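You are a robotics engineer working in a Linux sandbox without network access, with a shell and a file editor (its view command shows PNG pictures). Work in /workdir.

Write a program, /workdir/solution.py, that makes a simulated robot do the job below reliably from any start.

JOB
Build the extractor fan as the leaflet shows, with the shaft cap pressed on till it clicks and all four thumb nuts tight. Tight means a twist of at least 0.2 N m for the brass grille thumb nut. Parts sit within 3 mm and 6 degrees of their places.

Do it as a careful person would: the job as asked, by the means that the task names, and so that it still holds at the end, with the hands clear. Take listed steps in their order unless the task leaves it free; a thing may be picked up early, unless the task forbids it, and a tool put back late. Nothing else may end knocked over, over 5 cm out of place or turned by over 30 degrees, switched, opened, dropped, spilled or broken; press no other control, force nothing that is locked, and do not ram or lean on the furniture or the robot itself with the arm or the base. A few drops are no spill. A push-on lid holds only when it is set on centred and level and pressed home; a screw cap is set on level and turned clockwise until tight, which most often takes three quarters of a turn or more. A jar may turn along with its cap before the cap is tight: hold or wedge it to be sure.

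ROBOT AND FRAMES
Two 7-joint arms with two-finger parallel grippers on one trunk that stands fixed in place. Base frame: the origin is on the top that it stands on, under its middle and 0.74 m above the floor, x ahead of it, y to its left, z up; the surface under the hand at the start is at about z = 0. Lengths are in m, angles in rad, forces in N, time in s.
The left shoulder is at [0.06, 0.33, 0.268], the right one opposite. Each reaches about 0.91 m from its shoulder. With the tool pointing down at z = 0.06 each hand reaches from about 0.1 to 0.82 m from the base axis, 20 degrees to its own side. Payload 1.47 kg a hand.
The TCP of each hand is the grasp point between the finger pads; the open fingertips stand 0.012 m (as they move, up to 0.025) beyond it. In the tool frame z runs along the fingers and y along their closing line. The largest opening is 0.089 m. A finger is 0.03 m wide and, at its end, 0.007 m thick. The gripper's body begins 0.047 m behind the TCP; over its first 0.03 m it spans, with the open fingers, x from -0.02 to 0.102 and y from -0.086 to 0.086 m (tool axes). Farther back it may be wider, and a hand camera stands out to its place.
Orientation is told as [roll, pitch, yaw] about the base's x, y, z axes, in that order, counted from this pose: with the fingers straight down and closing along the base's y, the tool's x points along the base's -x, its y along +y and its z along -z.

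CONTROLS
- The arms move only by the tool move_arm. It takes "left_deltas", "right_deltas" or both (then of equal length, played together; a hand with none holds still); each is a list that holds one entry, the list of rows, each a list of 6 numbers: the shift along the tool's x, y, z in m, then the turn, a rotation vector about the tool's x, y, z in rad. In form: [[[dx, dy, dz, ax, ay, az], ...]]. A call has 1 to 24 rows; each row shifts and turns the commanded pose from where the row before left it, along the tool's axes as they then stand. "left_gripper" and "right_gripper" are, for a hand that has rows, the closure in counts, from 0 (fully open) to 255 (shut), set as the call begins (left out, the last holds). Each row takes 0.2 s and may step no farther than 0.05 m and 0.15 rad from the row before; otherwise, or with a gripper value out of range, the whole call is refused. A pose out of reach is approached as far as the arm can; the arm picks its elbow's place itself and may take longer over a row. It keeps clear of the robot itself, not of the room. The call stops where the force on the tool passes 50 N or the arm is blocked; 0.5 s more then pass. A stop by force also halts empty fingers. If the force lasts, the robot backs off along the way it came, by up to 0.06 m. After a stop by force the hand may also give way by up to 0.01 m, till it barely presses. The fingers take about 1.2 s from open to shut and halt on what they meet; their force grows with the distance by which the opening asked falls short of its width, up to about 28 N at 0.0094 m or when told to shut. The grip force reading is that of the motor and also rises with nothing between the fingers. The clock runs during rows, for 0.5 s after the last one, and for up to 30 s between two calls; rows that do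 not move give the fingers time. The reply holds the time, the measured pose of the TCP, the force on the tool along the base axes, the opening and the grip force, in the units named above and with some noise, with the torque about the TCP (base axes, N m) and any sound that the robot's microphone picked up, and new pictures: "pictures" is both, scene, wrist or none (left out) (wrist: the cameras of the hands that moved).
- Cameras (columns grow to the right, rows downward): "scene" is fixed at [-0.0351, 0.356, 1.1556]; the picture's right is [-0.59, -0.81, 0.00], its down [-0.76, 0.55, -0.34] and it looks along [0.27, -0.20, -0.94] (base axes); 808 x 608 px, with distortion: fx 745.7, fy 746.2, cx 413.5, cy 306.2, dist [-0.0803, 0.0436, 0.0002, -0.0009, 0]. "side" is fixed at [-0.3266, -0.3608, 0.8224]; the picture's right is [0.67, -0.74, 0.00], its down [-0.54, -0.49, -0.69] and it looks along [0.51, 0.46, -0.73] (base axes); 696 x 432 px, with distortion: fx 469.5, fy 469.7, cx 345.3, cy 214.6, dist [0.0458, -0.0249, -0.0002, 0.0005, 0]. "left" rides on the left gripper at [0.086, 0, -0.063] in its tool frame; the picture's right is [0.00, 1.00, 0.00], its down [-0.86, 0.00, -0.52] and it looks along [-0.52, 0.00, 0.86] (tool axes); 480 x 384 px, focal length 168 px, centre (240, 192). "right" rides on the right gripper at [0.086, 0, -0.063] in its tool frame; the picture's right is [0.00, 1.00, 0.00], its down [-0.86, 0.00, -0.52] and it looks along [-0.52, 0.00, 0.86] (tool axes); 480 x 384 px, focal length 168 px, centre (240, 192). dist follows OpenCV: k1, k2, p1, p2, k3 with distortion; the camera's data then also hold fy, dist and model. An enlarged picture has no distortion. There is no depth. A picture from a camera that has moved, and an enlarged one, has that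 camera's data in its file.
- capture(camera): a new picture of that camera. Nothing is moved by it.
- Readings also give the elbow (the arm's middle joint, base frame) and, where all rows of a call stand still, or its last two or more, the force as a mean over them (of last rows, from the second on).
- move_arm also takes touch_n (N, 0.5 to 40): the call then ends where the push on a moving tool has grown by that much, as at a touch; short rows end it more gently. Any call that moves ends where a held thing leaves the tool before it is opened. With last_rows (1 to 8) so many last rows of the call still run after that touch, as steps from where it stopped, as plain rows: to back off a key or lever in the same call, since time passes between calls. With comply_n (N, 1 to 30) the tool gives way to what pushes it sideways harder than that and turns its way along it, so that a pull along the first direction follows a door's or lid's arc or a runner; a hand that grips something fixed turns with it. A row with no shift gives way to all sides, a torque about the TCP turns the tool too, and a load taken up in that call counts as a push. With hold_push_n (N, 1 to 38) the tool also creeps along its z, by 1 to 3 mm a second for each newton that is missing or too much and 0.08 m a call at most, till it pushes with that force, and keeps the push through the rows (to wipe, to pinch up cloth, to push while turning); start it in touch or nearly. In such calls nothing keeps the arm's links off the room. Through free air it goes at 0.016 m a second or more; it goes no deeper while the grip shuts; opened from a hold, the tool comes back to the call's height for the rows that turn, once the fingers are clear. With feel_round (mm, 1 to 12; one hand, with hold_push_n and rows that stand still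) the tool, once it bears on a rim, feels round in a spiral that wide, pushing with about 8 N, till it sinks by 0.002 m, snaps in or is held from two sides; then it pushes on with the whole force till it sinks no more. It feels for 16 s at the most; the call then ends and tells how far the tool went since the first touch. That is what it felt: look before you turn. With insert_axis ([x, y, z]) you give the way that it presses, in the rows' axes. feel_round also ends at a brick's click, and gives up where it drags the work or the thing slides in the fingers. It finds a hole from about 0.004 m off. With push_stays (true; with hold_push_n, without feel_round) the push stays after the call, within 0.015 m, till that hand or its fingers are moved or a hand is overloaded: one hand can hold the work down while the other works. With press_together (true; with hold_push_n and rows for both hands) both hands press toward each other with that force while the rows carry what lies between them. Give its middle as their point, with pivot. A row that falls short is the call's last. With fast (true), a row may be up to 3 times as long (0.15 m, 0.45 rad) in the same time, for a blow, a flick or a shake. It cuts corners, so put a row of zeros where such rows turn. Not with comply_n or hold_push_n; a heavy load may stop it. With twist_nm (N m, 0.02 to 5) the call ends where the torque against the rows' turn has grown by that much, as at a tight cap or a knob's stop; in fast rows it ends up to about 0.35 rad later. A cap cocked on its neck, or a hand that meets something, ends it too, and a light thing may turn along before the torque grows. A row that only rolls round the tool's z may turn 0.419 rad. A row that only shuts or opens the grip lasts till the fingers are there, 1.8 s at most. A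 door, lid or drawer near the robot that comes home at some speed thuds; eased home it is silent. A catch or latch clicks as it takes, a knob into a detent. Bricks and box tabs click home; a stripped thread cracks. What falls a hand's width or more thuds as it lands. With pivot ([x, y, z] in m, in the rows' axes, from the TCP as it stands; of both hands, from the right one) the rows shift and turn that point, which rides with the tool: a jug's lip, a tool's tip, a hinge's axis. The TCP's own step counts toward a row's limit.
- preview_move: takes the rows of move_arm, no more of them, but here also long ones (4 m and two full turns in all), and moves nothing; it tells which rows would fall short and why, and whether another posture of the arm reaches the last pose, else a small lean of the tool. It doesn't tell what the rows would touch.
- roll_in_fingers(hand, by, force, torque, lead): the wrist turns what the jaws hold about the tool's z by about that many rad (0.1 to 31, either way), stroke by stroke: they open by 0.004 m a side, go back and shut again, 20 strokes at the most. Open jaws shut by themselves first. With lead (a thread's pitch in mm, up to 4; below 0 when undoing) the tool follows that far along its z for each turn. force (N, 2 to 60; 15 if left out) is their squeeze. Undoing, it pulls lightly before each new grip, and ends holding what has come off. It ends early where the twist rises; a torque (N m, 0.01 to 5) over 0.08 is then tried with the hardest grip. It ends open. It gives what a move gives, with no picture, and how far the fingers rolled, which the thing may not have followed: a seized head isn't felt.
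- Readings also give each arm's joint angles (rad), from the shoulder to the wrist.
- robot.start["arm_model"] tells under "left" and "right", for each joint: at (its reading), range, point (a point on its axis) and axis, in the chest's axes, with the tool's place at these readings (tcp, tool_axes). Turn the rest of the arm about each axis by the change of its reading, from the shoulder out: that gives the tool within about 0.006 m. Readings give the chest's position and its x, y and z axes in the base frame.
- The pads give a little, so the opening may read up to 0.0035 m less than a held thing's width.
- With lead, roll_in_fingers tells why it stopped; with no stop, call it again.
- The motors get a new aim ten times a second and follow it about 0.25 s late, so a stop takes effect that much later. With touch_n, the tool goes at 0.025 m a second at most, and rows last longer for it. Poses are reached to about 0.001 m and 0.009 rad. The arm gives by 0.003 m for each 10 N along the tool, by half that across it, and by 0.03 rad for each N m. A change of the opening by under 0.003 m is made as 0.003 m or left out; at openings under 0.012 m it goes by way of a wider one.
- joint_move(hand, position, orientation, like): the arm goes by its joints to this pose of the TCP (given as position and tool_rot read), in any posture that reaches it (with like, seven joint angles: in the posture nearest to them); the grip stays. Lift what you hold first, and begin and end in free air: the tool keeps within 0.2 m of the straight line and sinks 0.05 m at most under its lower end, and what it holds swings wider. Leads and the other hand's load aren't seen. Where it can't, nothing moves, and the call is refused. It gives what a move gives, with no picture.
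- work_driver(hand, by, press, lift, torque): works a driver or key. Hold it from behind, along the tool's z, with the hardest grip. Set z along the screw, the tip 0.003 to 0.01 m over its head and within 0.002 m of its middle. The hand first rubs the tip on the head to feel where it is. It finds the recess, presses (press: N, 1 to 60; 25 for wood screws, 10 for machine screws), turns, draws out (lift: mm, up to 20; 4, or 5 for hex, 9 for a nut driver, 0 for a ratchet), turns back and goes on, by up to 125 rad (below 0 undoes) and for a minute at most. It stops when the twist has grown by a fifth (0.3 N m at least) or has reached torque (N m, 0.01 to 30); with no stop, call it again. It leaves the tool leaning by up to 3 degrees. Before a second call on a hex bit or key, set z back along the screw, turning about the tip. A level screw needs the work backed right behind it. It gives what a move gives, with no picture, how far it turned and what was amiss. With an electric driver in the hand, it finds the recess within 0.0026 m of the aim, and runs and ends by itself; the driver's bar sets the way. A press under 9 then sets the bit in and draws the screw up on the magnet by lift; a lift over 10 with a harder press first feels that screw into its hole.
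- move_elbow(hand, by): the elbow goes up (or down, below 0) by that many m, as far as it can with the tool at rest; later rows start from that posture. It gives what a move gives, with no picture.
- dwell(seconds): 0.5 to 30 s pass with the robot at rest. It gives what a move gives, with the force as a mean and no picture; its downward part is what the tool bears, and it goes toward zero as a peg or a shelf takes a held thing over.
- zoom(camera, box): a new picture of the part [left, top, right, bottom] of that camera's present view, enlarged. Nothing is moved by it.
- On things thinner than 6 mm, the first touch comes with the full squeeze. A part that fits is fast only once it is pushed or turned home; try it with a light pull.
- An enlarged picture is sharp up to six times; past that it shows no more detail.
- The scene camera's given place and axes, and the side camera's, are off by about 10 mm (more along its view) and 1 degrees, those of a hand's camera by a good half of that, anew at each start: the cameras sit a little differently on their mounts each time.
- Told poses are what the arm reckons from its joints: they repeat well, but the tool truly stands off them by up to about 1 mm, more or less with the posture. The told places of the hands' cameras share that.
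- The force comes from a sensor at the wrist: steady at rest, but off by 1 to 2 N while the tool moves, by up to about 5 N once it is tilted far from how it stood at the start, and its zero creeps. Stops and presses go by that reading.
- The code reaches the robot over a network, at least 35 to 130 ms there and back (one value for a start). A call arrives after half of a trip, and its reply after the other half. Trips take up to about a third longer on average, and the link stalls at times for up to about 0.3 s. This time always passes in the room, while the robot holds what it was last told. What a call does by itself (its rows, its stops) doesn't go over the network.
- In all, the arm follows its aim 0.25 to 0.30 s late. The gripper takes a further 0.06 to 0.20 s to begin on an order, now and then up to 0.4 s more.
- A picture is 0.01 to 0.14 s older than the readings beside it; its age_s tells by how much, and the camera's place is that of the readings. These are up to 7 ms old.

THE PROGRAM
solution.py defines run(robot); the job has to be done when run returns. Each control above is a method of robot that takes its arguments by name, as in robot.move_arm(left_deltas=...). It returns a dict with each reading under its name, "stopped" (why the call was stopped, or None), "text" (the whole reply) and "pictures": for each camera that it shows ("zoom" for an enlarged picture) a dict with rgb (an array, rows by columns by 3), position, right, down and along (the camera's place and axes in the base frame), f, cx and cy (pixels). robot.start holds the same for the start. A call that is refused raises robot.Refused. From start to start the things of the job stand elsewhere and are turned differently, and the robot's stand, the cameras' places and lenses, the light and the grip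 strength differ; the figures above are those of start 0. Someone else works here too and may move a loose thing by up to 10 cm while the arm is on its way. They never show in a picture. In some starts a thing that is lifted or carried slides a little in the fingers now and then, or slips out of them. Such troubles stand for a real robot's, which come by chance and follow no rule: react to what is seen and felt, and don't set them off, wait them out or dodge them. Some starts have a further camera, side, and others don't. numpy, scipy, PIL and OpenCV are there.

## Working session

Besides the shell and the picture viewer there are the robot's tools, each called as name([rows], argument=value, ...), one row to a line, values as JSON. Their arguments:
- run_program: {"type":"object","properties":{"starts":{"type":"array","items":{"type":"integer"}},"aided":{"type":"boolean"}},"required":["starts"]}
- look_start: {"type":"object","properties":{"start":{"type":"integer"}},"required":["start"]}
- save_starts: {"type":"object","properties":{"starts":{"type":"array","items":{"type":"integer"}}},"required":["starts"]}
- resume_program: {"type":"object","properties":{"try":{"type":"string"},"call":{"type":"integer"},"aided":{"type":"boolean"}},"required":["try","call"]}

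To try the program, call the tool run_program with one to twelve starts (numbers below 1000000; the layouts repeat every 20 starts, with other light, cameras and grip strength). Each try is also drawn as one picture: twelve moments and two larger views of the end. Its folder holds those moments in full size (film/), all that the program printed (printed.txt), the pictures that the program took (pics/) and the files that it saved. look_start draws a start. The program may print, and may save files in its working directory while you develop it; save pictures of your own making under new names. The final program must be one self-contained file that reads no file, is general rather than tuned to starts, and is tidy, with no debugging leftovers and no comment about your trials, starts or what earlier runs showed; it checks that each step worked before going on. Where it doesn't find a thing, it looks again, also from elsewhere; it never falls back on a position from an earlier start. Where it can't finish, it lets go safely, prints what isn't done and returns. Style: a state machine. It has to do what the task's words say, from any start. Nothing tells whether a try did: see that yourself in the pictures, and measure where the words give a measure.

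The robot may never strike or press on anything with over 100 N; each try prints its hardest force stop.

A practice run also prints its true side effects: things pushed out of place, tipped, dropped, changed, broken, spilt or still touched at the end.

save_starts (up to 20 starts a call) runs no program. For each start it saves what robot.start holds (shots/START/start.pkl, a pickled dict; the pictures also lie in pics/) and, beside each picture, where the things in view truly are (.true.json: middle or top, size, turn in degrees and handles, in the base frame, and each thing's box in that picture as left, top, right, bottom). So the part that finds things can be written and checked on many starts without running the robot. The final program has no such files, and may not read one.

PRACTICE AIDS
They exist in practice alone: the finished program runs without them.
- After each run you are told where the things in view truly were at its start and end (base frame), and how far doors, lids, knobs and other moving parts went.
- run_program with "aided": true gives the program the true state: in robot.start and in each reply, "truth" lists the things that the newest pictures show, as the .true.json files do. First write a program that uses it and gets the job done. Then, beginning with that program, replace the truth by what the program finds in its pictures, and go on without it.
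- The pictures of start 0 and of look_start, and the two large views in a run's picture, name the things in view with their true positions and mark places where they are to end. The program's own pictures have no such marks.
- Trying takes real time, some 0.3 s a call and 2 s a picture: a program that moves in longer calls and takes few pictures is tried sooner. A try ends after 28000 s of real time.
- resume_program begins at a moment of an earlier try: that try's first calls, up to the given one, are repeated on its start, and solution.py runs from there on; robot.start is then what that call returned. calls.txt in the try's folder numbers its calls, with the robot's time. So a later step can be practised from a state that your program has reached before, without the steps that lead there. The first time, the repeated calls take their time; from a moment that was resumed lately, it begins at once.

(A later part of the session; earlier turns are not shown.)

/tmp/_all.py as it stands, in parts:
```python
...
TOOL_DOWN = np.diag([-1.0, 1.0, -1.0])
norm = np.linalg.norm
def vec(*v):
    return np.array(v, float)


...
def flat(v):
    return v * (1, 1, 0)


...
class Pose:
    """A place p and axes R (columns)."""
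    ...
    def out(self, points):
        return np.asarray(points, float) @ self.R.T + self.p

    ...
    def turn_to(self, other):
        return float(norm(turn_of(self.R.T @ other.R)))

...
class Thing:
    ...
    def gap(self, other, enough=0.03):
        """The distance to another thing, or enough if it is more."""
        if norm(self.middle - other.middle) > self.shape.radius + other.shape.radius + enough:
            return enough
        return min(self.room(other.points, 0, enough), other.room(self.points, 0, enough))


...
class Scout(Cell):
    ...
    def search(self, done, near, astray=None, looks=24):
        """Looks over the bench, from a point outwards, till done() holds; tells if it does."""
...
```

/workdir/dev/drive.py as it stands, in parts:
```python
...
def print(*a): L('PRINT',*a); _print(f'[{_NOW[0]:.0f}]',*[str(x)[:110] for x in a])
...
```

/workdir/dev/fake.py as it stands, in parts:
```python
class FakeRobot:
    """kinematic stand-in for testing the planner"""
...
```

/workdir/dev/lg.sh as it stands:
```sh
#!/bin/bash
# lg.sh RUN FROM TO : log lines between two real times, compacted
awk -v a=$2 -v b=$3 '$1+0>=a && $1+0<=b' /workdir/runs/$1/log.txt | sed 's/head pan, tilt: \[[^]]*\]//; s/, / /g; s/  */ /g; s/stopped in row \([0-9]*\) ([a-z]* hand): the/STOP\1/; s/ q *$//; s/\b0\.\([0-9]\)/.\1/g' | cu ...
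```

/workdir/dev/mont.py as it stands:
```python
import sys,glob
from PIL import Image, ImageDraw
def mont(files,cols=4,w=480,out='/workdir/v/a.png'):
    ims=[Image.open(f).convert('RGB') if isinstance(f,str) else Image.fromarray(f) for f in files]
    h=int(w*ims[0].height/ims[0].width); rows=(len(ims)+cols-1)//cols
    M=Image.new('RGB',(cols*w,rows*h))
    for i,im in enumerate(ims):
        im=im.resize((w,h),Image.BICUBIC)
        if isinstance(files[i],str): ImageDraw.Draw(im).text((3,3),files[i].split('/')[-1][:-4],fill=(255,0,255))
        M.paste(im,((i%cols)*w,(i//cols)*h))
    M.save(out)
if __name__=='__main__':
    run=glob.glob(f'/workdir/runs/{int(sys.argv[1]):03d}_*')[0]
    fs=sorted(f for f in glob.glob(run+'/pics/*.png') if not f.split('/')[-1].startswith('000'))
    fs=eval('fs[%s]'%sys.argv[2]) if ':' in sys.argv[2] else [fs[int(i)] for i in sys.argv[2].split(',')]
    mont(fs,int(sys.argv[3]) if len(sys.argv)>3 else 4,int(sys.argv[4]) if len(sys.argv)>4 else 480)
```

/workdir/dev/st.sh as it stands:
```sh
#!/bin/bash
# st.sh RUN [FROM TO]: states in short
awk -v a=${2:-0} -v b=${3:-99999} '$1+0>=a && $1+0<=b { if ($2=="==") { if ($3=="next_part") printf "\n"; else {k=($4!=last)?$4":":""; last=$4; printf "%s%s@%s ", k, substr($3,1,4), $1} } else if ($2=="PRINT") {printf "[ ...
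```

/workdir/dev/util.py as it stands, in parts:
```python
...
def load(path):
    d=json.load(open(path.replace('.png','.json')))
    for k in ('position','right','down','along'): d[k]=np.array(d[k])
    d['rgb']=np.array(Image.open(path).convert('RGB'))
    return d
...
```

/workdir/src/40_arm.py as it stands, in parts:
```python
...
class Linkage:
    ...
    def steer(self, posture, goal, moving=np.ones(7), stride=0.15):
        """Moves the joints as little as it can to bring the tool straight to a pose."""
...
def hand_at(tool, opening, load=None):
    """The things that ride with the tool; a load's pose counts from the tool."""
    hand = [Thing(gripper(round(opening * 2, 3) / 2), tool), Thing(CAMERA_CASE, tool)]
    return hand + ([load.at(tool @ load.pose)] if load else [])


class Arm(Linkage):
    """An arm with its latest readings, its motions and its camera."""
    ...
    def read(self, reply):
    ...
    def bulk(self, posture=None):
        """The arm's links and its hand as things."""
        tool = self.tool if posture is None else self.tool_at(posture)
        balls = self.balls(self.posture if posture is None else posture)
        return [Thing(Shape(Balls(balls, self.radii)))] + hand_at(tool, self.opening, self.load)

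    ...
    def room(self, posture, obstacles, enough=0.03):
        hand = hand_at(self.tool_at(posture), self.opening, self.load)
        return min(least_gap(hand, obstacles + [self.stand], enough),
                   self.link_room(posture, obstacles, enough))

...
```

```bash
cd /workdir && dev/lg.sh 021_start68 523 1040 200 | grep -v "fit fit_from\|fit_held" | cut -c1-200 | awk 'NR<25 || NR>60' | tail -75; grep -h "out of reach" runs/021_start*/log.txt | sed 's/.*out of reach//' | cut -c1-110 | sed 's/row [0-9]*/row N/g' | sort | uniq -c
```

```text
 866 #332 452.7 mo l [.2213 .1671 .1778] [.003 -.002 .534] F [-1.5 2.5 5.1] T .0 w .0109
 870 #333 454.0 mo l [.2213 .1672 .1777] [.005 -.002 .534] F [-2.5 3.3 7.2] T .0 w .0109
 875 #334 455.3 mo l [.2212 .1673 .1776] [.003 -.005 .534] F [-.7 5.3 9.1] T -.01 w .0109
 881 #335 456.5 mo l [.2211 .1676 .1773] [.0 -.005 .534] F [.3 2.3 7.7] T -.01 w .0109
 887 #336 457.8 mo l [.2212 .1679 .1771] [.0 -.005 .534] F [-.1 3.1 9.9] T -.01 w .0109
 892 #337 459.1 mo l [.2213 .168 .1769] [.004 -.002 .534] F [.1 .6 .7] T -.01 w .0109
 892 push left .1700 10 -> .1771
 893 in hand True [.6 .2 0. ] [ 0. -.1 -1.3] err[ .3 .7 -.3] tilt 0/0
 895 #339 460.1 mo l [.221 .1671 .1935] [.002 -.002 .534] F [.0 .2 .4] T -.01 w .0109
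 896 #340 461.0 mo l [.2208 .1681 .193] [.011 -.003 .534] F [.1 .0 .4] T -.01 w .0109
 896 in hand True [-.4 0. 0. ] [ 0. -.3 0. ] err[ 1.1 1.2 -.2] tilt 0/1
 898 #342 462.2 mo l [.2217 .1676 .1861] [.003 -.002 .534] F [.0 .3 .5] T .0 w .0109
 901 #343 463.7 mo l [.222 .1677 .1778] [.003 -.002 .534] F [-.5 .6 .9] T .0 w .0109 q STOP4 force on the tool changed by as much as was asked; the commanded pose now li
 901 touch left P[.2217 .1676 .1701] -> .0077
 906 #344 465.0 mo l [.222 .1677 .1778] [.003 -.002 .534] F [-.3 .5 .6] T .0 w .0109
 910 #345 466.2 mo l [.222 .1677 .1778] [.003 -.002 .534] F [-1.8 2.4 5.0] T .0 w .0109
 914 #346 467.5 mo l [.222 .1678 .1777] [.003 -.002 .534] F [-2.7 3.3 7.3] T .0 w .0109
 919 #347 468.7 mo l [.2218 .1678 .1775] [.004 -.005 .534] F [-.8 4.9 9.0] T .0 w .0109
 922 #348 470.0 mo l [.2216 .1687 .1727] [.002 -.002 .534] F [.0 .2 .5] T -.01 w .0144
 924 #349 471.3 mo l [.2215 .1689 .1707] [.002 -.002 .534] F [-.1 .2 .5] T .0 w .0147
 926 #350 472.5 mo l [.2217 .1687 .1682] [.002 -.002 .534] F [.2 .3 .6] T .0 w .0147
 927 #351 473.8 mo l [.2217 .1687 .1683] [.002 -.002 .534] F [.1 .1 .5] T .0 w .0147
 927 push left .1701 10 -> .1682
 928 #352 474.6 mo l [.2217 .1686 .17] [.002 -.002 .534] F [.0 .4 .3] T -.01 w .0147
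 928 touch left P[.2217 .1687 .1701] -> .0000
 929 in hand True [ 0. .1 -0. ] [-.1 -0. -.1] err[ 1. .6 -.2] tilt 0/0
 934 #354 477.7 mo l [.2213 .1688 .1162] [.004 -.002 .534] F [.4 .0 .5] T .0 w .0147
 934 touch left P[.2217 .1686 .1161] -> .0000
 936 #355 479.0 mo l [.2212 .1688 .1162] [.004 -.002 .534] F [.0 .1 .6] T .0 w .0282
 937 #356 480.2 mo l [.2211 .1688 .2161] [.0 -.002 .534] F [-.1 .3 .6] T -.01 w .0282
 937 == check grommet t=480.2 call=356
 938 fit see_on_fan grommet[.2212 .169 .0446] t0.00 y0.53 s0.95 moved [-.4 .4 -.3] err[ .2 1. -.4] tilt 0/0
 938 see_on_fan left (grommet[.2215 .1686 .0449] t0.00 y0.53) -> grommet[.2212 .169 .0446] t0.00 y0.53
 938 == next_part grommet t=480.2 call=358
 938 == find grommet t=480.2 call=358
 945 #359 484.8 jo l [.1832 .2339 .2598] [.192 .482 .101] F [.2 -.1 .2] T -.01 w .0282 q [1.2 -.8 -.5 2.5 -.1 1.8 -2.2]
 946 #360 486.3 jo l [.183 .234 .1219] [.196 .483 .103] F [.0 .1 .4] T .01 w .0282 q [1.2 -.6 -.7 2.8 -.2 1.3 -2.3]
 946 pick left grommet[.1384 .2538 .0045] t0.73 y-.18 pitch 1.2 pinch [-11. -0. 24.] False
 946 == approach grommet t=486.3 call=360
 949 refit left grommet[.1384 .2538 .0045] t0.73 y-.18 -> grommet[.1399 .2536 .0047] t0.72 y-.18
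 956 #364 492.2 jo l [.1827 .2341 .2595] [.196 .48 .103] F [.2 .3 .0] T .02 w .0282 q [1.2 -.8 -.5 2.5 -.1 1.8 -2.2]
 959 #365 494.9 jo l [.0144 .0818 .6466] [-.066 -.063 -.913] F [-.1 .0 .3] T .0 w .0282 q [1.6 -.1 .1 .8 .0 2.4 -2.3]
 960 #366 496.9 jo r [.131 .2319 .1292] [-.176 -.038 -3.121] F [.1 .6 -.4] T .0 w .0275 q [1.4 .3 .0 2.0 .1 .7 1.3]
 960 pick right grommet[.1399 .2536 .0047] t0.72 y-.18 pitch .75 pinch [11. 0. 21.5] False
 960 == approach grommet t=496.9 call=366
 967 refit right grommet[.1399 .2536 .0047] t0.72 y-.18 -> grommet[.1386 .2535 .0048] t0.72 y-.18
 974 #374 504.9 jo r [.4539 -.0962 .6539] [-.789 -.077 2.04] F [.2 .4 -.9] T -.02 w .0275 q [.5 -.3 -.0 1.5 .0 1.2 1.7]
 976 #375 507.6 jo r [.4586 -.4748 .4769] [-.084 -.04 .796] F [.0 .3 -.7] T -.01 w .0275 q [-.3 -.2 -.0 1.5 -.0 1.7 2.0]
 978 #376 510.5 jo l [.1839 .234 .2597] [.195 .483 .101] F [.1 -.2 .3] T -.01 w .0282 q [1.2 -.8 -.5 2.5 -.1 1.8 -2.2]
 979 #377 511.9 jo l [.1834 .2336 .122] [.197 .485 .11] F [.2 .0 .2] T .0 w .0282 q [1.2 -.6 -.7 2.8 -.2 1.3 -2.3]
 979 pick left grommet[.1386 .2535 .0048] t0.72 y-.18 pitch 1.2 pinch [-11. -0. 24.] False
 979 == approach grommet t=511.9 call=377
 985 refit left grommet[.1386 .2535 .0048] t0.72 y-.18 -> grommet[.1398 .2536 .0047] t0.72 y-.18
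 994 #382 519.8 mo r [.4573 -.4754 .477] [-.084 -.04 .794] F [-.1 .6 -.8] T -.02 w .0218
 996 #383 521.6 jo l [.1834 .2337 .2598] [.195 .482 .112] F [.1 -.1 .1] T -.01 w .0282 q [1.1 -.8 -.5 2.5 -.1 1.8 -2.2]
 998 #384 524.4 jo l [.1024 .0819 .6465] [-.065 -.063 -.565] F [.0 .2 .5] T .0 w .0282 q [1.5 -.1 -.0 .8 -.0 2.4 -2.3]
 999 #385 526.5 jo r [.4621 -.1095 .6527] [-.791 .012 2.088] F [-.1 .3 -1.2] T -.04 w .0218 q [.5 -.4 .0 1.5 .0 1.2 1.5]
 1001 #386 528.3 jo r [.1475 .2321 .1285] [-.176 -.19 -3.098] F [-.7 .4 -1.0] T .0 w .0218 q [1.3 .4 .0 1.9 .3 .8 1.1]
 1001 pick right grommet[.1398 .2536 .0047] t0.72 y-.18 pitch .9 pinch [11. -0. 21.5] False
 1001 == approach grommet t=528.3 call=386
 1006 refit right grommet[.1398 .2536 .0047] t0.72 y-.18 -> grommet[.1386 .2535 .0051] t0.72 y-.18
 1014 #393 536.5 jo r [.4633 -.1084 .6509] [-.789 .014 2.086] F [.2 .4 -.7] T -.03 w .0218 q [.5 -.3 .0 1.5 .0 1.2 1.5]
 1015 #394 539.1 jo r [.4575 -.4748 .4786] [-.082 -.038 .794] F [-.1 .1 -.8] T -.01 w .0218 q [-.3 -.1 -.0 1.5 -.0 1.7 2.0]
 1018 #395 542.4 jo l [.1831 .2336 .1225] [.194 .482 .103] F [.0 .0 .2] T .0 w .0282 q [1.2 -.6 -.7 2.8 -.2 1.3 -2.3]
 1018 pick left grommet[.1386 .2535 .0051] t0.72 y-.18 pitch 1.2 pinch [-11. 0. 24.] False
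 1018 == approach grommet t=542.4 call=395
 1021 refit left grommet[.1386 .2535 .0051] t0.72 y-.18 -> grommet[.1398 .2536 .0047] t0.72 y-.18
 1027 #399 549.0 mo r [.458 -.4749 .4771] [-.082 -.038 .794] F [.0 .5 -.7] T -.02 w .0275
 1030 #400 551.0 mo r [.4579 -.4749 .4772] [-.082 -.038 .794] F [.1 .3 -.7] T -.02 w .0218
 1032 #401 552.8 jo l [.1833 .2334 .2607] [.194 .478 .105] F [.0 .1 .1] T .01 w .0282 q [1.2 -.8 -.5 2.5 -.1 1.8 -2.2]
 1034 #402 555.5 jo l [.1024 .0815 .6461] [-.067 -.063 -.564] F [.1 -.2 .5] T .0 w .0282 q [1.4 -.2 -.0 .8 -.0 2.4 -2.3]
 1035 #403 557.4 jo r [.4623 -.1096 .6523] [-.789 .012 2.082] F [.3 .5 -.4] T -.04 w .0218 q [.5 -.3 .0 1.5 .0 1.2 1.5]
 1036 #404 559.3 jo r [.148 .2321 .129] [-.175 -.187 -3.101] F [-.1 .4 -.8] T .0 w .0218 q [1.3 .4 .0 1.9 .3 .8 1.1]
 1036 pick right grommet[.1398 .2536 .0047] t0.72 y-.18 pitch .9 pinch [11. -0. 21.5] False
 1036 == approach grommet t=559.3 call=404
      9 , approached as far as the arm can: row N (row N: the arm would meet the other arm; s
    115 , approached as far as the arm can: row N (row N: the arm would meet the other arm; sho
      3 , approached as far as the arm can: row N (row N: the arm would meet the other arm; shor
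      7 , approached as far as the arm can: row N (row N: the arm would meet the robot's body; 
     21 , approached as far as the arm can: row N (row N: the arm would meet the robot's body; s
```

```bash
cd /workdir && ls runs/021_start60/ | head; grep -n "#827\|^827" runs/021_start60/calls.txt | cut -c1-600; cat dev/lib.py | head -70; cat dev/fake.py | head -70
```

```text
calls.txt
film
film.png
log.txt
pics
printed.txt
rec.pkl
solution.py
827:827 1105.7 s move_arm
import glob,sys,os,pickle,json,time
_src=''.join(open(f).read()+'\n\n' for f in sorted(glob.glob('/workdir/src/*.py')))
open('/tmp/_all.py','w').write(_src)
exec(compile(_src,'/tmp/_all.py','exec'))
from PIL import Image
sys.path.insert(0,'/workdir/dev')
from mont import mont
np.set_printoptions(precision=4,suppress=True,linewidth=200)
def draw(v,things,scale=2,text='',gamma=0.7,spacing=5):
    im=cv2.resize(v.rgb,None,fx=scale,fy=scale,interpolation=cv2.INTER_CUBIC)
    im=np.clip(255*(im/255.)**gamma,0,255).astype('u1')
    for t in things:
        for u in v.project(v.outline(t,spacing)[0]):
            cv2.circle(im,tuple(np.round(((u+0.5)*scale-0.5)*8).astype(int).tolist()),10,(255,0,255),-1,cv2.LINE_AA,3)
    if text: cv2.putText(im,text,(5,16*scale),0,0.5*scale,(0,255,255),scale)
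    return im
def dimfit(make,x0,steps,reaches=(12,8,6,4,3,2,2,1.5,1.5),free=None,verbose=True):
    """make(x)-> list of (view,thing). reach in px."""
    from scipy.spatial import cKDTree
    x=np.array(x0,float); free=list(range(len(x))) if free is None else free
    for reach in reaches:
        obs=[]
        for v,t in make(x):
            P,T=v.outline(t)
            if len(P)<4: obs.append(None); continue
            px=v.pixel(t.middle); n,off,w=v.find_edges(P,T,reach*px)
            obs.append((P,n,off/px,w,t.pose.into(P),T@t.pose.R,px,v.camera))
        def res(x):
            out=[]
            for (v,t),o in zip(make(x),obs):
                if o is None: continue
                al=t.shape.edges(t.pose.into(v.camera.p),o[6])
                _,i=cKDTree(np.hstack([al[:,:3],al[:,3:]*0.02])).query(np.hstack([o[4],o[5]*0.02]))
                a=al[i]; P=a[:,:3]+a[:,3:]*((o[4]-a[:,:3])*a[:,3:]).sum(1,keepdims=True)
                P=o[7].out(v.camera.into(t.pose.out(P)))
                out.append(((P-o[0])*o[1]).sum(1)/o[6])
            return np.concatenate(out)
        E=np.eye(len(x))
        J=np.stack([(res(x+E[k]*steps[k])-res(x-E[k]*steps[k]))/(2*steps[k]) for k in free],1)
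        off=np.concatenate([o[2] for o in obs if o]); w=np.concatenate([o[3] for o in obs if o]); d=np.zeros(len(free))
        for it in range(6):
            r=off-J@d; W=w/(1+(r/(reach/3))**2)**(1 if it else 0.3)
            A=J.T@(J*W[:,None])+np.diag(1/(np.array(steps)[free]*20)**2); d=np.linalg.solve(A,J.T@(W*off))
        x[free]+=d
    if verbose: print('rms',np.sqrt((W*r*r).sum()/W.sum()).round(2),'inl',(w*(abs(r)<1)).mean().round(2),len(r))
    return x
def start(s): return pickle.load(open(f'/workdir/shots/{s}/start.pkl','rb'))
def truth(s): return json.load(open(f'/workdir/shots/{s}/pics/000_scene.true.json'))['things']
def frame_xy(s):
    T=[]
    for c in ('scene','side','left','right'):
        f=f'/workdir/shots/{s}/pics/000_{c}.true.json'
        if os.path.exists(f): T+=json.load(open(f))['things']
    sl=np.unique(np.array([t['centre'] for t in T if 'sleeve' in t['name']]),axis=0)
    return np.r_[(sl.min(0)+sl.max(0))[:2]/2+[0.055,0],0]
class _U(pickle.Unpickler):
    def persistent_load(s,p):
        G=globals()
        if p[0]=='g': return G[p[1]]
        if p[0]=='s': return G[p[1]].shape
        if p[0]=='n': return G[p[1]](*p[2])
        if p[0]=='v':
            v=View.__new__(View); v.__dict__.update(p[2]); v.rgb=cv2.imdecode(p[1],1); v.tone=cv2.GaussianBlur((v.rgb*v.gains).astype('f4'),(0,0),0.8); return v
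        o=G[p[1]].__new__(G[p[1]]); o.__dict__.update(p[2]); return o
def records(pattern,name=None):
    for p in sorted(glob.glob(f'/workdir/runs/{pattern}/rec.pkl')):
        f=open(p,'rb')
        while True:
            try: r=_U(f).load()
            except (EOFError,pickle.UnpicklingError): break
class FakeRobot:
    """kinematic stand-in for testing the planner"""
    class Refused(Exception): pass
    def __init__(s,n):
        s.start=start(n); s.state=dict(s.start); s.state['stopped']=None; s.moves=[]
    def joint_move(s,hand,position,orientation,like):
        s.state.update({hand+'_position':position,hand+'_tool_rot':orientation,hand+'_joint angles':like}); s.moves.append((hand,np.round(position,2))); return s.state
    def move_arm(s,**k):
        for h in ('left','right'):
            if h+'_gripper' in k: s.state[h+'_width']=0.0888*(1-k[h+'_gripper']/255)
        return s.state
```

```bash
cd /workdir && cat > /tmp/oor.py <<'EOF'
exec(open('/workdir/dev/lib.py').read())
import re
exec(open('/workdir/dev/fake.py').read())
pat=re.compile(r'#(\d+) [\d.]+ (mo|jo) ([lr]) (\[.*?\]) (\[.*?\]) F .*? w ([\d.]+) q (\[.*?\])?(.*)')
rows=[]
for run in sorted(glob.glob('/workdir/runs/0[12][0-9]_start*/log.txt')):
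    if int(run.split('/')[3][:3])<19: continue
    n=int(run.split('start')[1].split('/')[0])%20
    rb=FakeRobot(n); A={'l':Arm(rb,'left'),'r':Arm(rb,'right')}
    seen=set()
    for l in open(run):
        m=pat.search(l)
        if not m: continue
        a=A[m[3]]; o=A['r' if m[3]=='l' else 'l']
        tool=Pose(eval(m[4]),Rotation.from_euler('xyz',eval(m[5])).as_matrix()@TOOL_DOWN)
        q=np.array(eval(m[7])) if m[7] else a.posture
        if not m[7] and a.tool.turn_to(tool)>2: 
            pass
        q2=a.steer(q,tool)
        if q2 is None: continue
        a.posture,a.tool,a.opening=q2,tool,float(m[6])
        bad='body' if "robot's body" in l else 'other' if 'other arm' in l else ''
        key=(m[3],tuple((tool.p/0.01).round()),round(tool.yaw*5),bad)
        if key in seen: continue
        seen.add(key)
        if min(norm(flat(tool.p-x.shoulder)) for x in A.values())>0.26 and not bad: continue
        g,c=hand_at(tool,a.opening); ob=o.bulk()[0]
        balls=a.balls(q2); outer=a.link>=5
        E=0.2
        own=a.bulk()[0]; inner=a.link<=3
        r=dict(run=run.split('/')[3],call=m[1],bad=bad,h=m[3],p=tool.p,yaw=eval(m[5]),q=q2,qo=o.posture.copy(),w=a.opening,
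          d=[g.gap(a.stand,E),c.gap(a.stand,E),a.stand.room(balls[outer],a.radii[outer],E),g.room(balls[inner],a.radii[inner],E),c.room(balls[inner],a.radii[inner],E),
             g.gap(o.stand,E),c.gap(o.stand,E),o.stand.room(balls,a.radii,E),g.room(o.balls(o.posture),o.radii,E),c.room(o.balls(o.posture),o.radii,E),ob.room(balls,a.radii,E)])
        rows.append(r)
pickle.dump(rows,open('/tmp/oor.pkl','wb'))
print('own: g-stand c-stand links-stand g-inner c-inner | other: g-st c-st l-st g-arm c-arm l-arm')
for r in rows:
    if r['bad']: print(r['run'],r['call'],r['bad'],r['h'],r['p'].round(3),np.round(r['yaw'],1),(np.array(r['d'])*1000).round().astype(int))
ok=np.array([r['d'] for r in rows if not r['bad']]); print(len(ok)); print((np.sort(ok,0)[:8]*1000).round().astype(int))
EOF
OMP_NUM_THREADS=1 python3 /tmp/oor.py
```

```text
own: g-stand c-stand links-stand g-inner c-inner | other: g-st c-st l-st g-arm c-arm l-arm
020_start40 437 body l [ 0.193 -0.289  0.051] [ 0.  -0.   1.6] [200 200 200 200 200  35  63  51  74  97  49]
020_start40 448 body l [ 0.193 -0.289  0.054] [0.  0.  2.1] [200 200 200 200 200  35  87  51  83 121  66]
020_start40 451 other l [ 0.192 -0.289  0.201] [0.  0.  2.1] [200 200 200 200 200  34  87  55  48 108  67]
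020_start40 968 other r [0.224 0.269 0.17 ] [ 0.   0.  -0.7] [200 200 200 200 200  87  19  86 112  47  81]
020_start49 791 other l [ 0.057 -0.226  0.165] [ 0.  -0.3 -1.8] [200 200 200 200 200  25 108  58  35 118  69]
021_start60 581 body l [0.223 0.268 0.215] [ 0.  -0.  -0.3] [ 86  19  92 116  48 200 200 200 200 200 200]
021_start60 827 other r [0.224 0.269 0.168] [ 0. -0.  0.] [200 200 200 200 200  86  21  85 111  43  83]
021_start60 830 other r [0.224 0.269 0.169] [ 0. -0.  0.] [200 200 200 200 200  87  22  86 112  44  82]
021_start61 274 body l [0.229 0.264 0.209] [-0.  -0.  -0.5] [ 92  25  96 117  48 200 200 200 200 200 200]
021_start61 934 other r [0.222 0.27  0.168] [ 0.  -0.  -0.7] [200 200 200 200 200  84  18  83 111  47  77]
021_start62 250 body r [0.137 0.222 0.053] [0.  0.  0.5] [200 200 200 200 200  32  70  44  84 102  65]
021_start62 252 other r [0.137 0.222 0.124] [0.  0.  0.5] [200 200 200 200 200  28  70  43  66  86  65]
021_start65 2183 body r [0.175 0.338 0.048] [ 0.  -0.2 -3.1] [200 200 200 200 200  28 111  48  83 147  52]
021_start65 2185 other r [0.175 0.338 0.155] [ 0.  -0.2 -3.1] [200 200 200 200 200  28 111  49  43 125  68]
021_start65 2186 other r [0.175 0.338 0.155] [ 0.  -0.2 -3.1] [200 200 200 200 200  28 110  49  43 125  68]
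021_start65 2215 body l [0.181 0.328 0.052] [-0.   0.6 -0.8] [ 34  17  79 128  75 200 200 200 200 200 200]
021_start65 2231 body l [0.174 0.338 0.04 ] [ 0.  -0.6  2.6] [ 22 116  86 130 200 200 200 200 200 200 200]
021_start66 863 body r [ 0.076 -0.186  0.12 ] [0.  0.3 1.6] [ 74   9  78 113  45 200 200 200 200 200 200]
021_start71 855 body l [ 0.166 -0.375  0.055] [-0.  -0.3 -2.6] [200 200 200 200 200  18  99  54  96 150  67]
021_start71 943 body l [ 0.166 -0.374  0.053] [-0.   0.3  0.5] [200 200 200 200 200  18  18  57  97  71  68]
021_start71 945 other l [ 0.167 -0.374  0.201] [-0.   0.3  0.5] [200 200 200 200 200  17  19  60  46  48  78]
021_start77 280 body r [0.176 0.31  0.079] [-0.  -0.1  2.6] [200 200 200 200 200  25 107  50  65 132  68]
021_start77 282 other r [0.176 0.31  0.136] [-0.  -0.1  2.6] [200 200 200 200 200  25 108  50  46 123  65]
021_start77 295 body l [0.168 0.316 0.047] [ 0.  -0.5 -3.1] [ 27 127  62 113 193 200 200 200 200 200 200]
021_start77 817 body l [0.195 0.391 0.122] [0.  0.3 0.5] [ 77  12  80 115  49 200 200 200 200 200 200]
1201
[[13  9 26 24 16 11 18 41 33 33 42]
 [14  9 26 31 26 14 18 43 39 38 42]
 [16 12 28 43 26 16 20 43 40 38 42]
 [17 13 33 47 27 17 21 44 40 39 44]
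 [17 13 34 50 27 19 22 47 41 40 45]
 [22 15 35 52 34 20 22 48 41 42 45]
 [23 16 36 52 36 22 22 48 41 42 46]
 [25 16 37 52 37 22 22 49 42 42 46]]
```

```bash
cd /workdir && cat > /tmp/oor2.py <<'EOF'
exec(open('/workdir/dev/lib.py').read())
rows=pickle.load(open('/tmp/oor.pkl','rb'))
def f(r):
    tool=Pose(r['p'],Rotation.from_euler('xyz',r['yaw']).as_matrix()@TOOL_DOWN)
    b=vec(0.06,0.33*np.sign(r['p'][1]),0)
    P=tool.out([(0,0,0),(0,0,-.05),(0,0,-.1),(0,0,-.15),(0.086,0,-.063),(0,0.05,-0.04),(0,-.05,-.04)])
    return (norm(flat(P-b),axis=1)*1000).round().astype(int), round(P[4,2],2), 'own' if (r['h']=='l')==(r['p'][1]>0) else 'oth'
print('tcp -5 -10 -15 cam fingers')
for r in rows:
    if r['bad']: print(r['run'],r['call'],r['bad'],r['p'][2],*f(r))
print('ok')
ok=[r for r in rows if not r['bad'] and r['p'][2]<0.3]
for k in (1,4):
  print('by',k)
  for r in sorted(ok,key=lambda r:f(r)[0][k])[:22]: print(r['run'],r['call'],r['p'][2],*f(r))
EOF
OMP_NUM_THREADS=1 python3 /tmp/oor2.py; grep -h -m2 "out of reach" runs/021_start66/log.txt | cut -c1-400
```

```text
tcp -5 -10 -15 cam fingers
020_start40 437 body 0.0512 [139 139 140 140 141  93 188] 0.11 oth
020_start40 448 body 0.0536 [139 139 140 140 179  91 188] 0.12 oth
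020_start40 451 other 0.2006 [138 138 139 139 178  90 187] 0.26 oth
020_start40 968 other 0.1697 [175 175 175 175  97 197 166] 0.23 oth
020_start49 791 other 0.1649 [105 118 132 147 203 113 137] 0.2 oth
021_start60 581 body 0.215 [174 174 174 174  89 176 186] 0.28 own
021_start60 827 other 0.1677 [174 174 174 174 101 162 199] 0.23 oth
021_start60 830 other 0.1689 [175 175 175 175 102 162 200] 0.23 oth
021_start61 274 body 0.2086 [181 181 180 180  96 194 181] 0.27 own
021_start61 934 other 0.1683 [172 172 172 172  97 196 161] 0.23 oth
021_start62 250 body 0.0527 [133 133 133 133 151  83 183] 0.12 oth
021_start62 252 other 0.1245 [132 132 132 132 151  83 182] 0.19 oth
021_start65 2183 body 0.0485 [116 123 131 138 210 128 135] 0.1 oth
021_start65 2185 other 0.1547 [116 123 131 138 210 128 134] 0.2 oth
021_start65 2186 other 0.1554 [115 123 131 138 210 128 134] 0.2 oth
021_start65 2215 body 0.0517 [121 143 167 192  99 174 115] 0.15 own
021_start65 2231 body 0.0399 [114 138 163 189 211 117 163] 0.04 own
021_start66 863 body 0.12 [145 160 175 190  83 160 170] 0.21 own
021_start71 855 body 0.055 [116 125 135 146 194 164  92] 0.09 oth
021_start71 943 body 0.0532 [115 125 135 146  91  92 163] 0.14 oth
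021_start71 945 other 0.2008 [116 125 135 146  92  92 164] 0.29 oth
021_start77 280 body 0.0789 [118 125 132 139 209 116 148] 0.13 oth
021_start77 282 other 0.1362 [118 125 132 139 209 117 148] 0.19 oth
021_start77 295 body 0.047 [109 131 153 175 214 142 131] 0.07 own
021_start77 817 body 0.122 [148 163 177 192  85 163 171] 0.21 own
ok
by 1
020_start49 789 0.0294 [105 119 133 147 204 114 138] 0.06 oth
021_start61 914 0.2114 [110 121 132 143 194  92 157] 0.25 oth
021_start61 912 0.0304 [111 122 133 145 194  93 158] 0.07 oth
021_start65 2181 0.0539 [117 124 132 140 211 130 136] 0.1 oth
021_start60 810 0.2088 [130 125 119 114 198 105 160] 0.28 own
021_start71 857 0.2159 [115 125 135 146 193 164  91] 0.25 oth
021_start71 944 0.0532 [115 125 135 146  91  92 163] 0.14 oth
021_start77 281 0.0788 [118 125 132 139 209 116 148] 0.13 oth
020_start49 787 0.0536 [112 126 141 155 211 121 144] 0.09 oth
021_start71 853 0.0636 [116 126 136 147 195 165  93] 0.1 oth
021_start61 910 0.0534 [117 128 139 151 202 100 162] 0.09 oth
021_start68 1114 0.2462 [120 128 137 145 191 170  90] 0.3 oth
021_start71 941 0.0627 [118 128 138 150  92  95 166] 0.15 oth
021_start68 366 0.1292 [121 129 138 146 192 171  91] 0.19 oth
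021_start71 866 0.0315 [108 129 149 170 209 118 148] 0.05 own
021_start71 868 0.2119 [108 129 150 172 209 119 148] 0.23 own
021_start62 240 0.1274 [130 130 130 130 149  80 180] 0.19 oth
021_start77 293 0.0413 [109 131 152 174 213 141 130] 0.06 own
021_start77 300 0.2601 [109 131 152 174 213 141 130] 0.28 own
021_start69 945 0.2128 [104 132 159 187 209 124 146] 0.22 own
021_start62 248 0.0524 [133 133 133 133 151  83 183] 0.12 oth
021_start66 271 0.033 [105 133 162 190 211 141 133] 0.04 own
by 4
021_start66 862 0.0302 [145 160 175 190  82 160 169] 0.12 own
021_start66 868 0.2604 [145 160 175 190  82 160 169] 0.35 own
021_start66 861 0.0302 [145 160 175 190  83 160 169] 0.12 own
021_start77 815 0.0807 [148 163 177 192  85 163 172] 0.17 own
021_start60 578 0.2305 [174 174 173 173  88 176 186] 0.29 own
021_start60 576 0.2525 [174 174 174 174  89 177 186] 0.32 own
021_start60 579 0.215 [174 174 174 173  89 176 185] 0.28 own
021_start66 859 0.0546 [153 168 183 197  90 167 177] 0.14 own
021_start71 944 0.0532 [115 125 135 146  91  92 163] 0.14 oth
021_start71 941 0.0627 [118 128 138 150  92  95 166] 0.15 oth
021_start77 813 0.1041 [155 169 184 199  92 170 178] 0.19 own
021_start71 652 0.0805 [161 168 175 182  93 158 189] 0.16 own
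021_start71 654 0.2546 [161 168 175 182  93 158 188] 0.33 own
021_start71 650 0.1057 [163 170 177 184  94 161 190] 0.18 own
020_start40 629 0.2084 [139 139 140 140  96 111 177] 0.27 oth
020_start40 625 0.0543 [140 140 140 140  97 112 178] 0.12 oth
021_start61 276 0.2161 [181 181 181 180  97 195 181] 0.28 own
021_start61 419 0.1868 [173 173 172 171  97 161 196] 0.25 own
021_start71 937 0.1346 [131 142 154 166  97 113 177] 0.22 oth
020_start40 621 0.1288 [138 138 138 138  98 109 177] 0.19 oth
020_start40 627 0.028 [140 141 141 142  98 113 179] 0.09 oth
021_start61 420 0.1777 [174 174 173 173  98 163 197] 0.24 own
 3209     #863 1314.6 mo r [0.0756, -0.1856, 0.12] [0.0, 0.302, 1.571] F [-0.7, -0.3, -1.2] T 0.02 w 0.0237 q  right hand out of reach, approached as far as the arm can: row 3 (row 3: the arm would meet the robot's body; 
 3211     #865 1315.6 mo r [0.0756, -0.1855, 0.1202] [0.0, 0.302, 1.571] F [-0.5, -0.3, -0.8] T 0.01 w 0.0237 q  right hand out of reach, approached as far as the arm can: row 1 (row 1: the arm would meet the robot's body; 
```

```bash
cd /workdir && dev/lg.sh 021_start60 3115 3300 170 | grep -v "fit_held" | head -50
```

```text
 3115 #938 1277.2 mo r [.2247 .2692 .1677] [.0 .0 .024] F [1.0 .2 -.2] T -.03 w .0236 q right hand out of reach approached as far as the arm can: row 2 (row 2: the arm wo
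 3115 roll right 5.2500 .0000 [.2241 .2694 .1673] .4100 -> .3600
 3119 #939 1278.2 mo r [.2247 .2692 .1677] [.0 .0 .024] F [.9 .5 -.2] T -.06 w .0236 q right hand out of reach approached as far as the arm can: row 2 (row 2: the arm wou
 3119 roll right 3.3000 .0000 [.2241 .2694 .1675] .1500 -> .0000
 3121 #940 1279.9 mo r [.2236 .2697 .1689] [-.002 -.002 .785] F [.8 .5 -.6] T -.05 w .034
 3121 roll right -.7500 .0340 [.2241 .2694 .1681] -> -.7610
 3128 #941 1282.2 mo r [.224 .2692 .1679] [.0 .0 .04] F [.9 -.3 -.4] T -.08 w .0236 q right hand out of reach approached as far as the arm can: row 4 (row 4: the arm woul
 3128 roll right 5.7500 .0000 [.2241 .2694 .1672] .4100 -> .7450
 3134 #942 1283.3 mo r [.224 .2692 .1679] [.0 .0 .035] F [1.0 .2 -.6] T -.03 w .0236 q right hand out of reach approached as far as the arm can: row 2 (row 2: the arm wou
 3134 roll right 3.3000 .0000 [.2241 .2694 .1675] .1500 -> .0050
 3136 #943 1284.5 mo r [.224 .2692 .1678] [.0 .0 .035] F [.8 .6 -.6] T -.06 w .034
 3137 #944 1285.4 mo r [.224 .2692 .1678] [.0 .0 .035] F [.8 .6 -.7] T -.06 w .034 q right hand out of reach approached as far as the arm can: row 1 (row 1: the arm would
 3137 #945 1286.2 mo r [.224 .2691 .1678] [.0 .0 .035] F [.8 .5 -.5] T -.06 w .034 q right hand out of reach approached as far as the arm can: row 1 (row 1: the arm would
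 3138 #946 1287.0 mo r [.224 .2692 .1678] [.0 .0 .035] F [.9 .4 -.6] T -.06 w .034 q right hand out of reach approached as far as the arm can: row 1 (row 1: the arm would
 3138 !! Setback('the nut does not get tight')
 3138 PRINT SCREW: the nut does not get tight
 3138 == recover nut t=1287.0 call=946
 3138 #947 1288.1 mo r [.224 .2694 .1679] [-.002 .0 .035] F [.7 .5 -.4] T -.05 w .042
 3139 #948 1288.9 mo r [.224 .2695 .1679] [.0 .0 .035] F [.8 .3 -.4] T -.05 w .042 q right hand out of reach approached as far as the arm can: row 1 (row 1: the arm would
 3139 #949 1289.8 mo r [.224 .2695 .1679] [-.002 .0 .035] F [.7 .5 -.5] T -.06 w .042 q right hand out of reach approached as far as the arm can: row 1 (row 1: the arm wo
 3140 #950 1290.6 mo r [.224 .2695 .1679] [-.002 .0 .035] F [.9 .6 -.5] T -.06 w .042 q right hand out of reach approached as far as the arm can: row 1 (row 1: the arm wo
 3140 == check nut t=1290.6 call=950
 3141 fit see_on_fan nut[.2239 .2688 .1407] t0.01 y0.50 s0.93 moved [-.2 -.9 2.4] err[ 1.1 -.1 .7] tilt 0/0
 3141 fit see_on_fan nut[.2238 .2688 .1408] t0.01 y0.50 s0.93 moved [-.4 -.9 -3.4] err[ .9 -.1 .8] tilt 0/0
 3142 see_on_fan right (nut[.2242 .2697 .1382] t0.00 y0.50 nut[.2242 .2697 .1442] t0.00 y0.50) -> nut[.2238 .2688 .1408] t0.01 y0.50
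 3142 == screw nut t=1290.6 call=952
 3144 !! Setback('there is no way to get at the nut')
 3144 PRINT SCREW: there is no way to get at the nut
 3144 == recover nut t=1290.6 call=952
 3146 #953 1294.4 mo r [.224 .2694 .1678] [-.002 .0 .035] F [.8 .4 -.4] T -.05 w .0499
 3147 #954 1295.2 mo r [.224 .2694 .1678] [-.002 .0 .035] F [.9 .4 -.4] T -.05 w .0499 q right hand out of reach approached as far as the arm can: row 1 (row 1: the arm w
 3148 #955 1296.1 mo r [.224 .2694 .1678] [-.002 .0 .035] F [.8 .4 -.3] T -.05 w .0499 q right hand out of reach approached as far as the arm can: row 1 (row 1: the arm w
 3148 #956 1296.9 mo r [.224 .2694 .1678] [-.002 .0 .035] F [.9 .4 -.4] T -.06 w .0499 q right hand out of reach approached as far as the arm can: row 1 (row 1: the arm w
 3148 == check nut t=1296.9 call=956
 3149 fit see_on_fan nut[.2239 .2688 .1407] t0.01 y0.50 s0.93 moved [ 0. -.1 2.8] err[ 1.1 -.1 .7] tilt 0/0
 3149 fit see_on_fan nut[.2238 .2688 .1408] t0.01 y0.50 s0.93 moved [-.1 -.1 -3. ] err[ .9 -.1 .8] tilt 0/0
 3149 see_on_fan right (nut[.224 .2689 .1379] t0.00 y0.50 nut[.224 .2689 .1439] t0.00 y0.50) -> nut[.2238 .2688 .1408] t0.01 y0.50
 3149 == screw nut t=1296.9 call=958
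 3151 !! Setback('there is no way to get at the nut')
 3151 PRINT SCREW: there is no way to get at the nut
 3151 == recover nut t=1296.9 call=958
 3153 #959 1300.6 mo r [.224 .2694 .1677] [-.002 .0 .035] F [.8 .6 -.4] T -.05 w .058
 3154 #960 1301.4 mo r [.224 .2694 .1678] [-.002 .0 .035] F [.7 .6 -.4] T -.06 w .058 q right hand out of reach approached as far as the arm can: row 1 (row 1: the arm wo
 3154 #961 1302.3 mo r [.224 .2694 .1678] [-.002 .0 .035] F [.8 .5 -.4] T -.05 w .058 q right hand out of reach approached as far as the arm can: row 1 (row 1: the arm wo
 3155 #962 1303.1 mo r [.224 .2694 .1678] [-.002 .0 .035] F [.8 .6 -.2] T -.06 w .058 q right hand out of reach approached as far as the arm can: row 1 (row 1: the arm wo
 3155 == check nut t=1303.1 call=962
 3155 fit see_on_fan nut[.2239 .2688 .1407] t0.01 y0.50 s0.93 moved [-.1 -.2 2.8] err[ 1. -.2 .7] tilt 0/0
 3155 fit see_on_fan nut[.2238 .2688 .1408] t0.01 y0.50 s0.93 moved [-.2 -.2 -3.1] err[ .9 -.2 .8] tilt 0/0
 3156 see_on_fan right (nut[.2241 .269 .1379] t0.00 y0.50 nut[.2241 .269 .1439] t0.00 y0.50) -> nut[.2238 .2688 .1408] t0.01 y0.50
 3156 == screw nut t=1303.1 call=964
```

```bash
cd /workdir && dev/st.sh 021_start62 2500 99999 1200; dev/st.sh 021_start72 400 99999 700; grep -n "refit\|recognise" runs/021_start62/log.txt | tail -5 | cut -c1-200;  grep -n "refit\|recognise" runs/021_start72/log.txt | tail -5| cut -c1-200; ls runs/021_start62/pics | tail -5; ls runs/021_start72/pics | tail -5
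```

```text
nut:chec@2705 
find@2707 appr@2714 grip@2716 fit@2730 [FIT: the right arm was stopped on its way: stopped] reco@2735 find@2738 appr@2747 grip@2749 fit@2761 chec@2779 scre@2780 chec@3072 
find@3073 [FIND: there is no way to take the nut] reco@3083 find@3089 [FIND: there is no way to take the nut] reco@3099 find@3105 [FIND: there is no way to take the nut] reco@3115 find@3120 [FIND: there is no way to take the nut] reco@3131 find@3136 [FIND: there is no way to take the nut] reco@3146 find@3151 [FIND: there is no way to take the nut] reco@3162 find@3167 [FIND: there is no way to take the nut] reco@3193 find@3201 [FIND: there is no way to take the nut] with@3214 [Not fitted: nut x1] 


flap:find@411 appr@415 grip@418 fit@428 chec@442 
grommet:find@443 appr@447 grip@449 fit@459 chec@493 
find@494 appr@497 grip@499 fit@511 chec@527 
find@528 appr@539 grip@543 appr@551 find@558 appr@577 grip@582 fit@594 chec@667 
find@668 [FIND: there is no way to take the grommet] reco@684 find@693 [FIND: there is no way to take the grommet] reco@773 find@782 [FIND: there is no way to take the grommet] reco@843 find@851 [FIND: there is no way to take the grommet] reco@909 find@919 [FIND: there is no way to take the grommet] reco@976 find@984 [FIND: there is no way to take the grommet] reco@1030 find@1039 [FIND: there is no way to take the grommet] reco@1097 find@1105 [FIND: there is no way to take the grommet] with@1159 [Not fitted: grommet x1, motor x1, impeller x1, cap] 

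1143: 3123   recognise nut [0.2789 0.1505 0.0045] nut[0.2786 0.1401 0.0196] t1.63 y0.78 s0.90 err[ 1.   0.3 -1.7] tilt 93/90
1150: 3140   recognise nut [0.2789 0.1504 0.0045] nut[0.2785 0.14   0.0197] t1.63 y0.79 s0.90 err[ 0.9  0.2 -1.7] tilt 93/90
1157: 3155   recognise nut [0.2789 0.1504 0.0045] nut[0.2786 0.14   0.0196] t1.63 y0.78 s0.89 err[ 1.   0.2 -1.8] tilt 93/90
1164: 3171   recognise nut [0.2789 0.1504 0.0045] nut[0.2785 0.1399 0.02  ] t1.63 y0.79 s0.90 err[ 0.9  0.2 -1.4] tilt 93/90
1171: 3205   recognise nut [0.2789 0.1504 0.0045] nut[0.2785 0.14   0.0199] t1.63 y0.79 s0.90 err[ 0.9  0.2 -1.5] tilt 93/90
276:  946   recognise grommet [0.3486 0.2472 0.074 ] grommet[0.3481 0.253  0.0738] t1.35 y-0.00 s0.78 err[-40.9  30.2  24.1] tilt 77/0
283:  987   recognise grommet [0.2601 0.242  0.0045] grommet[0.2563 0.2426 0.0087] t0.01 y0.00 s0.92 err[ 0.2 -0.4 -0.3] tilt 0/0
284: 1006   recognise grommet [0.3659 0.2409 0.045 ] grommet[0.3565 0.2496 0.0584] t1.35 y-0.01 s0.80 err[-32.5  26.7   8.7] tilt 77/0
291: 1042   recognise grommet [0.2596 0.242  0.0045] grommet[0.2557 0.2427 0.0094] t0.01 y0.00 s0.93 err[-0.3 -0.3  0.4] tilt 0/0
298: 1108   recognise grommet [0.2596 0.242  0.0045] grommet[0.2558 0.2427 0.0093] t0.01 y0.00 s0.90 err[-0.2 -0.3  0.3] tilt 0/0
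914_zoom.png
918_zoom.json
918_zoom.png
919_zoom.json
919_zoom.png
389_zoom.png
390_zoom.json
390_zoom.png
391_zoom.json
391_zoom.png
```

```bash
cd /workdir && python3 - <<'EOF'
import glob,cv2,numpy as np
ims=[]
for r,k in (('021_start62',(-6,-5,-2,-1)),('021_start72',(-7,-6,-3,-2))):
    fs=sorted(glob.glob(f'runs/{r}/pics/*_zoom.png'))
    ims.append(np.hstack([cv2.resize(cv2.imread(fs[i]),(400,320)) for i in k]))
cv2.imwrite('v/a.png',np.vstack(ims))
EOF
```

```text
(no output)
```

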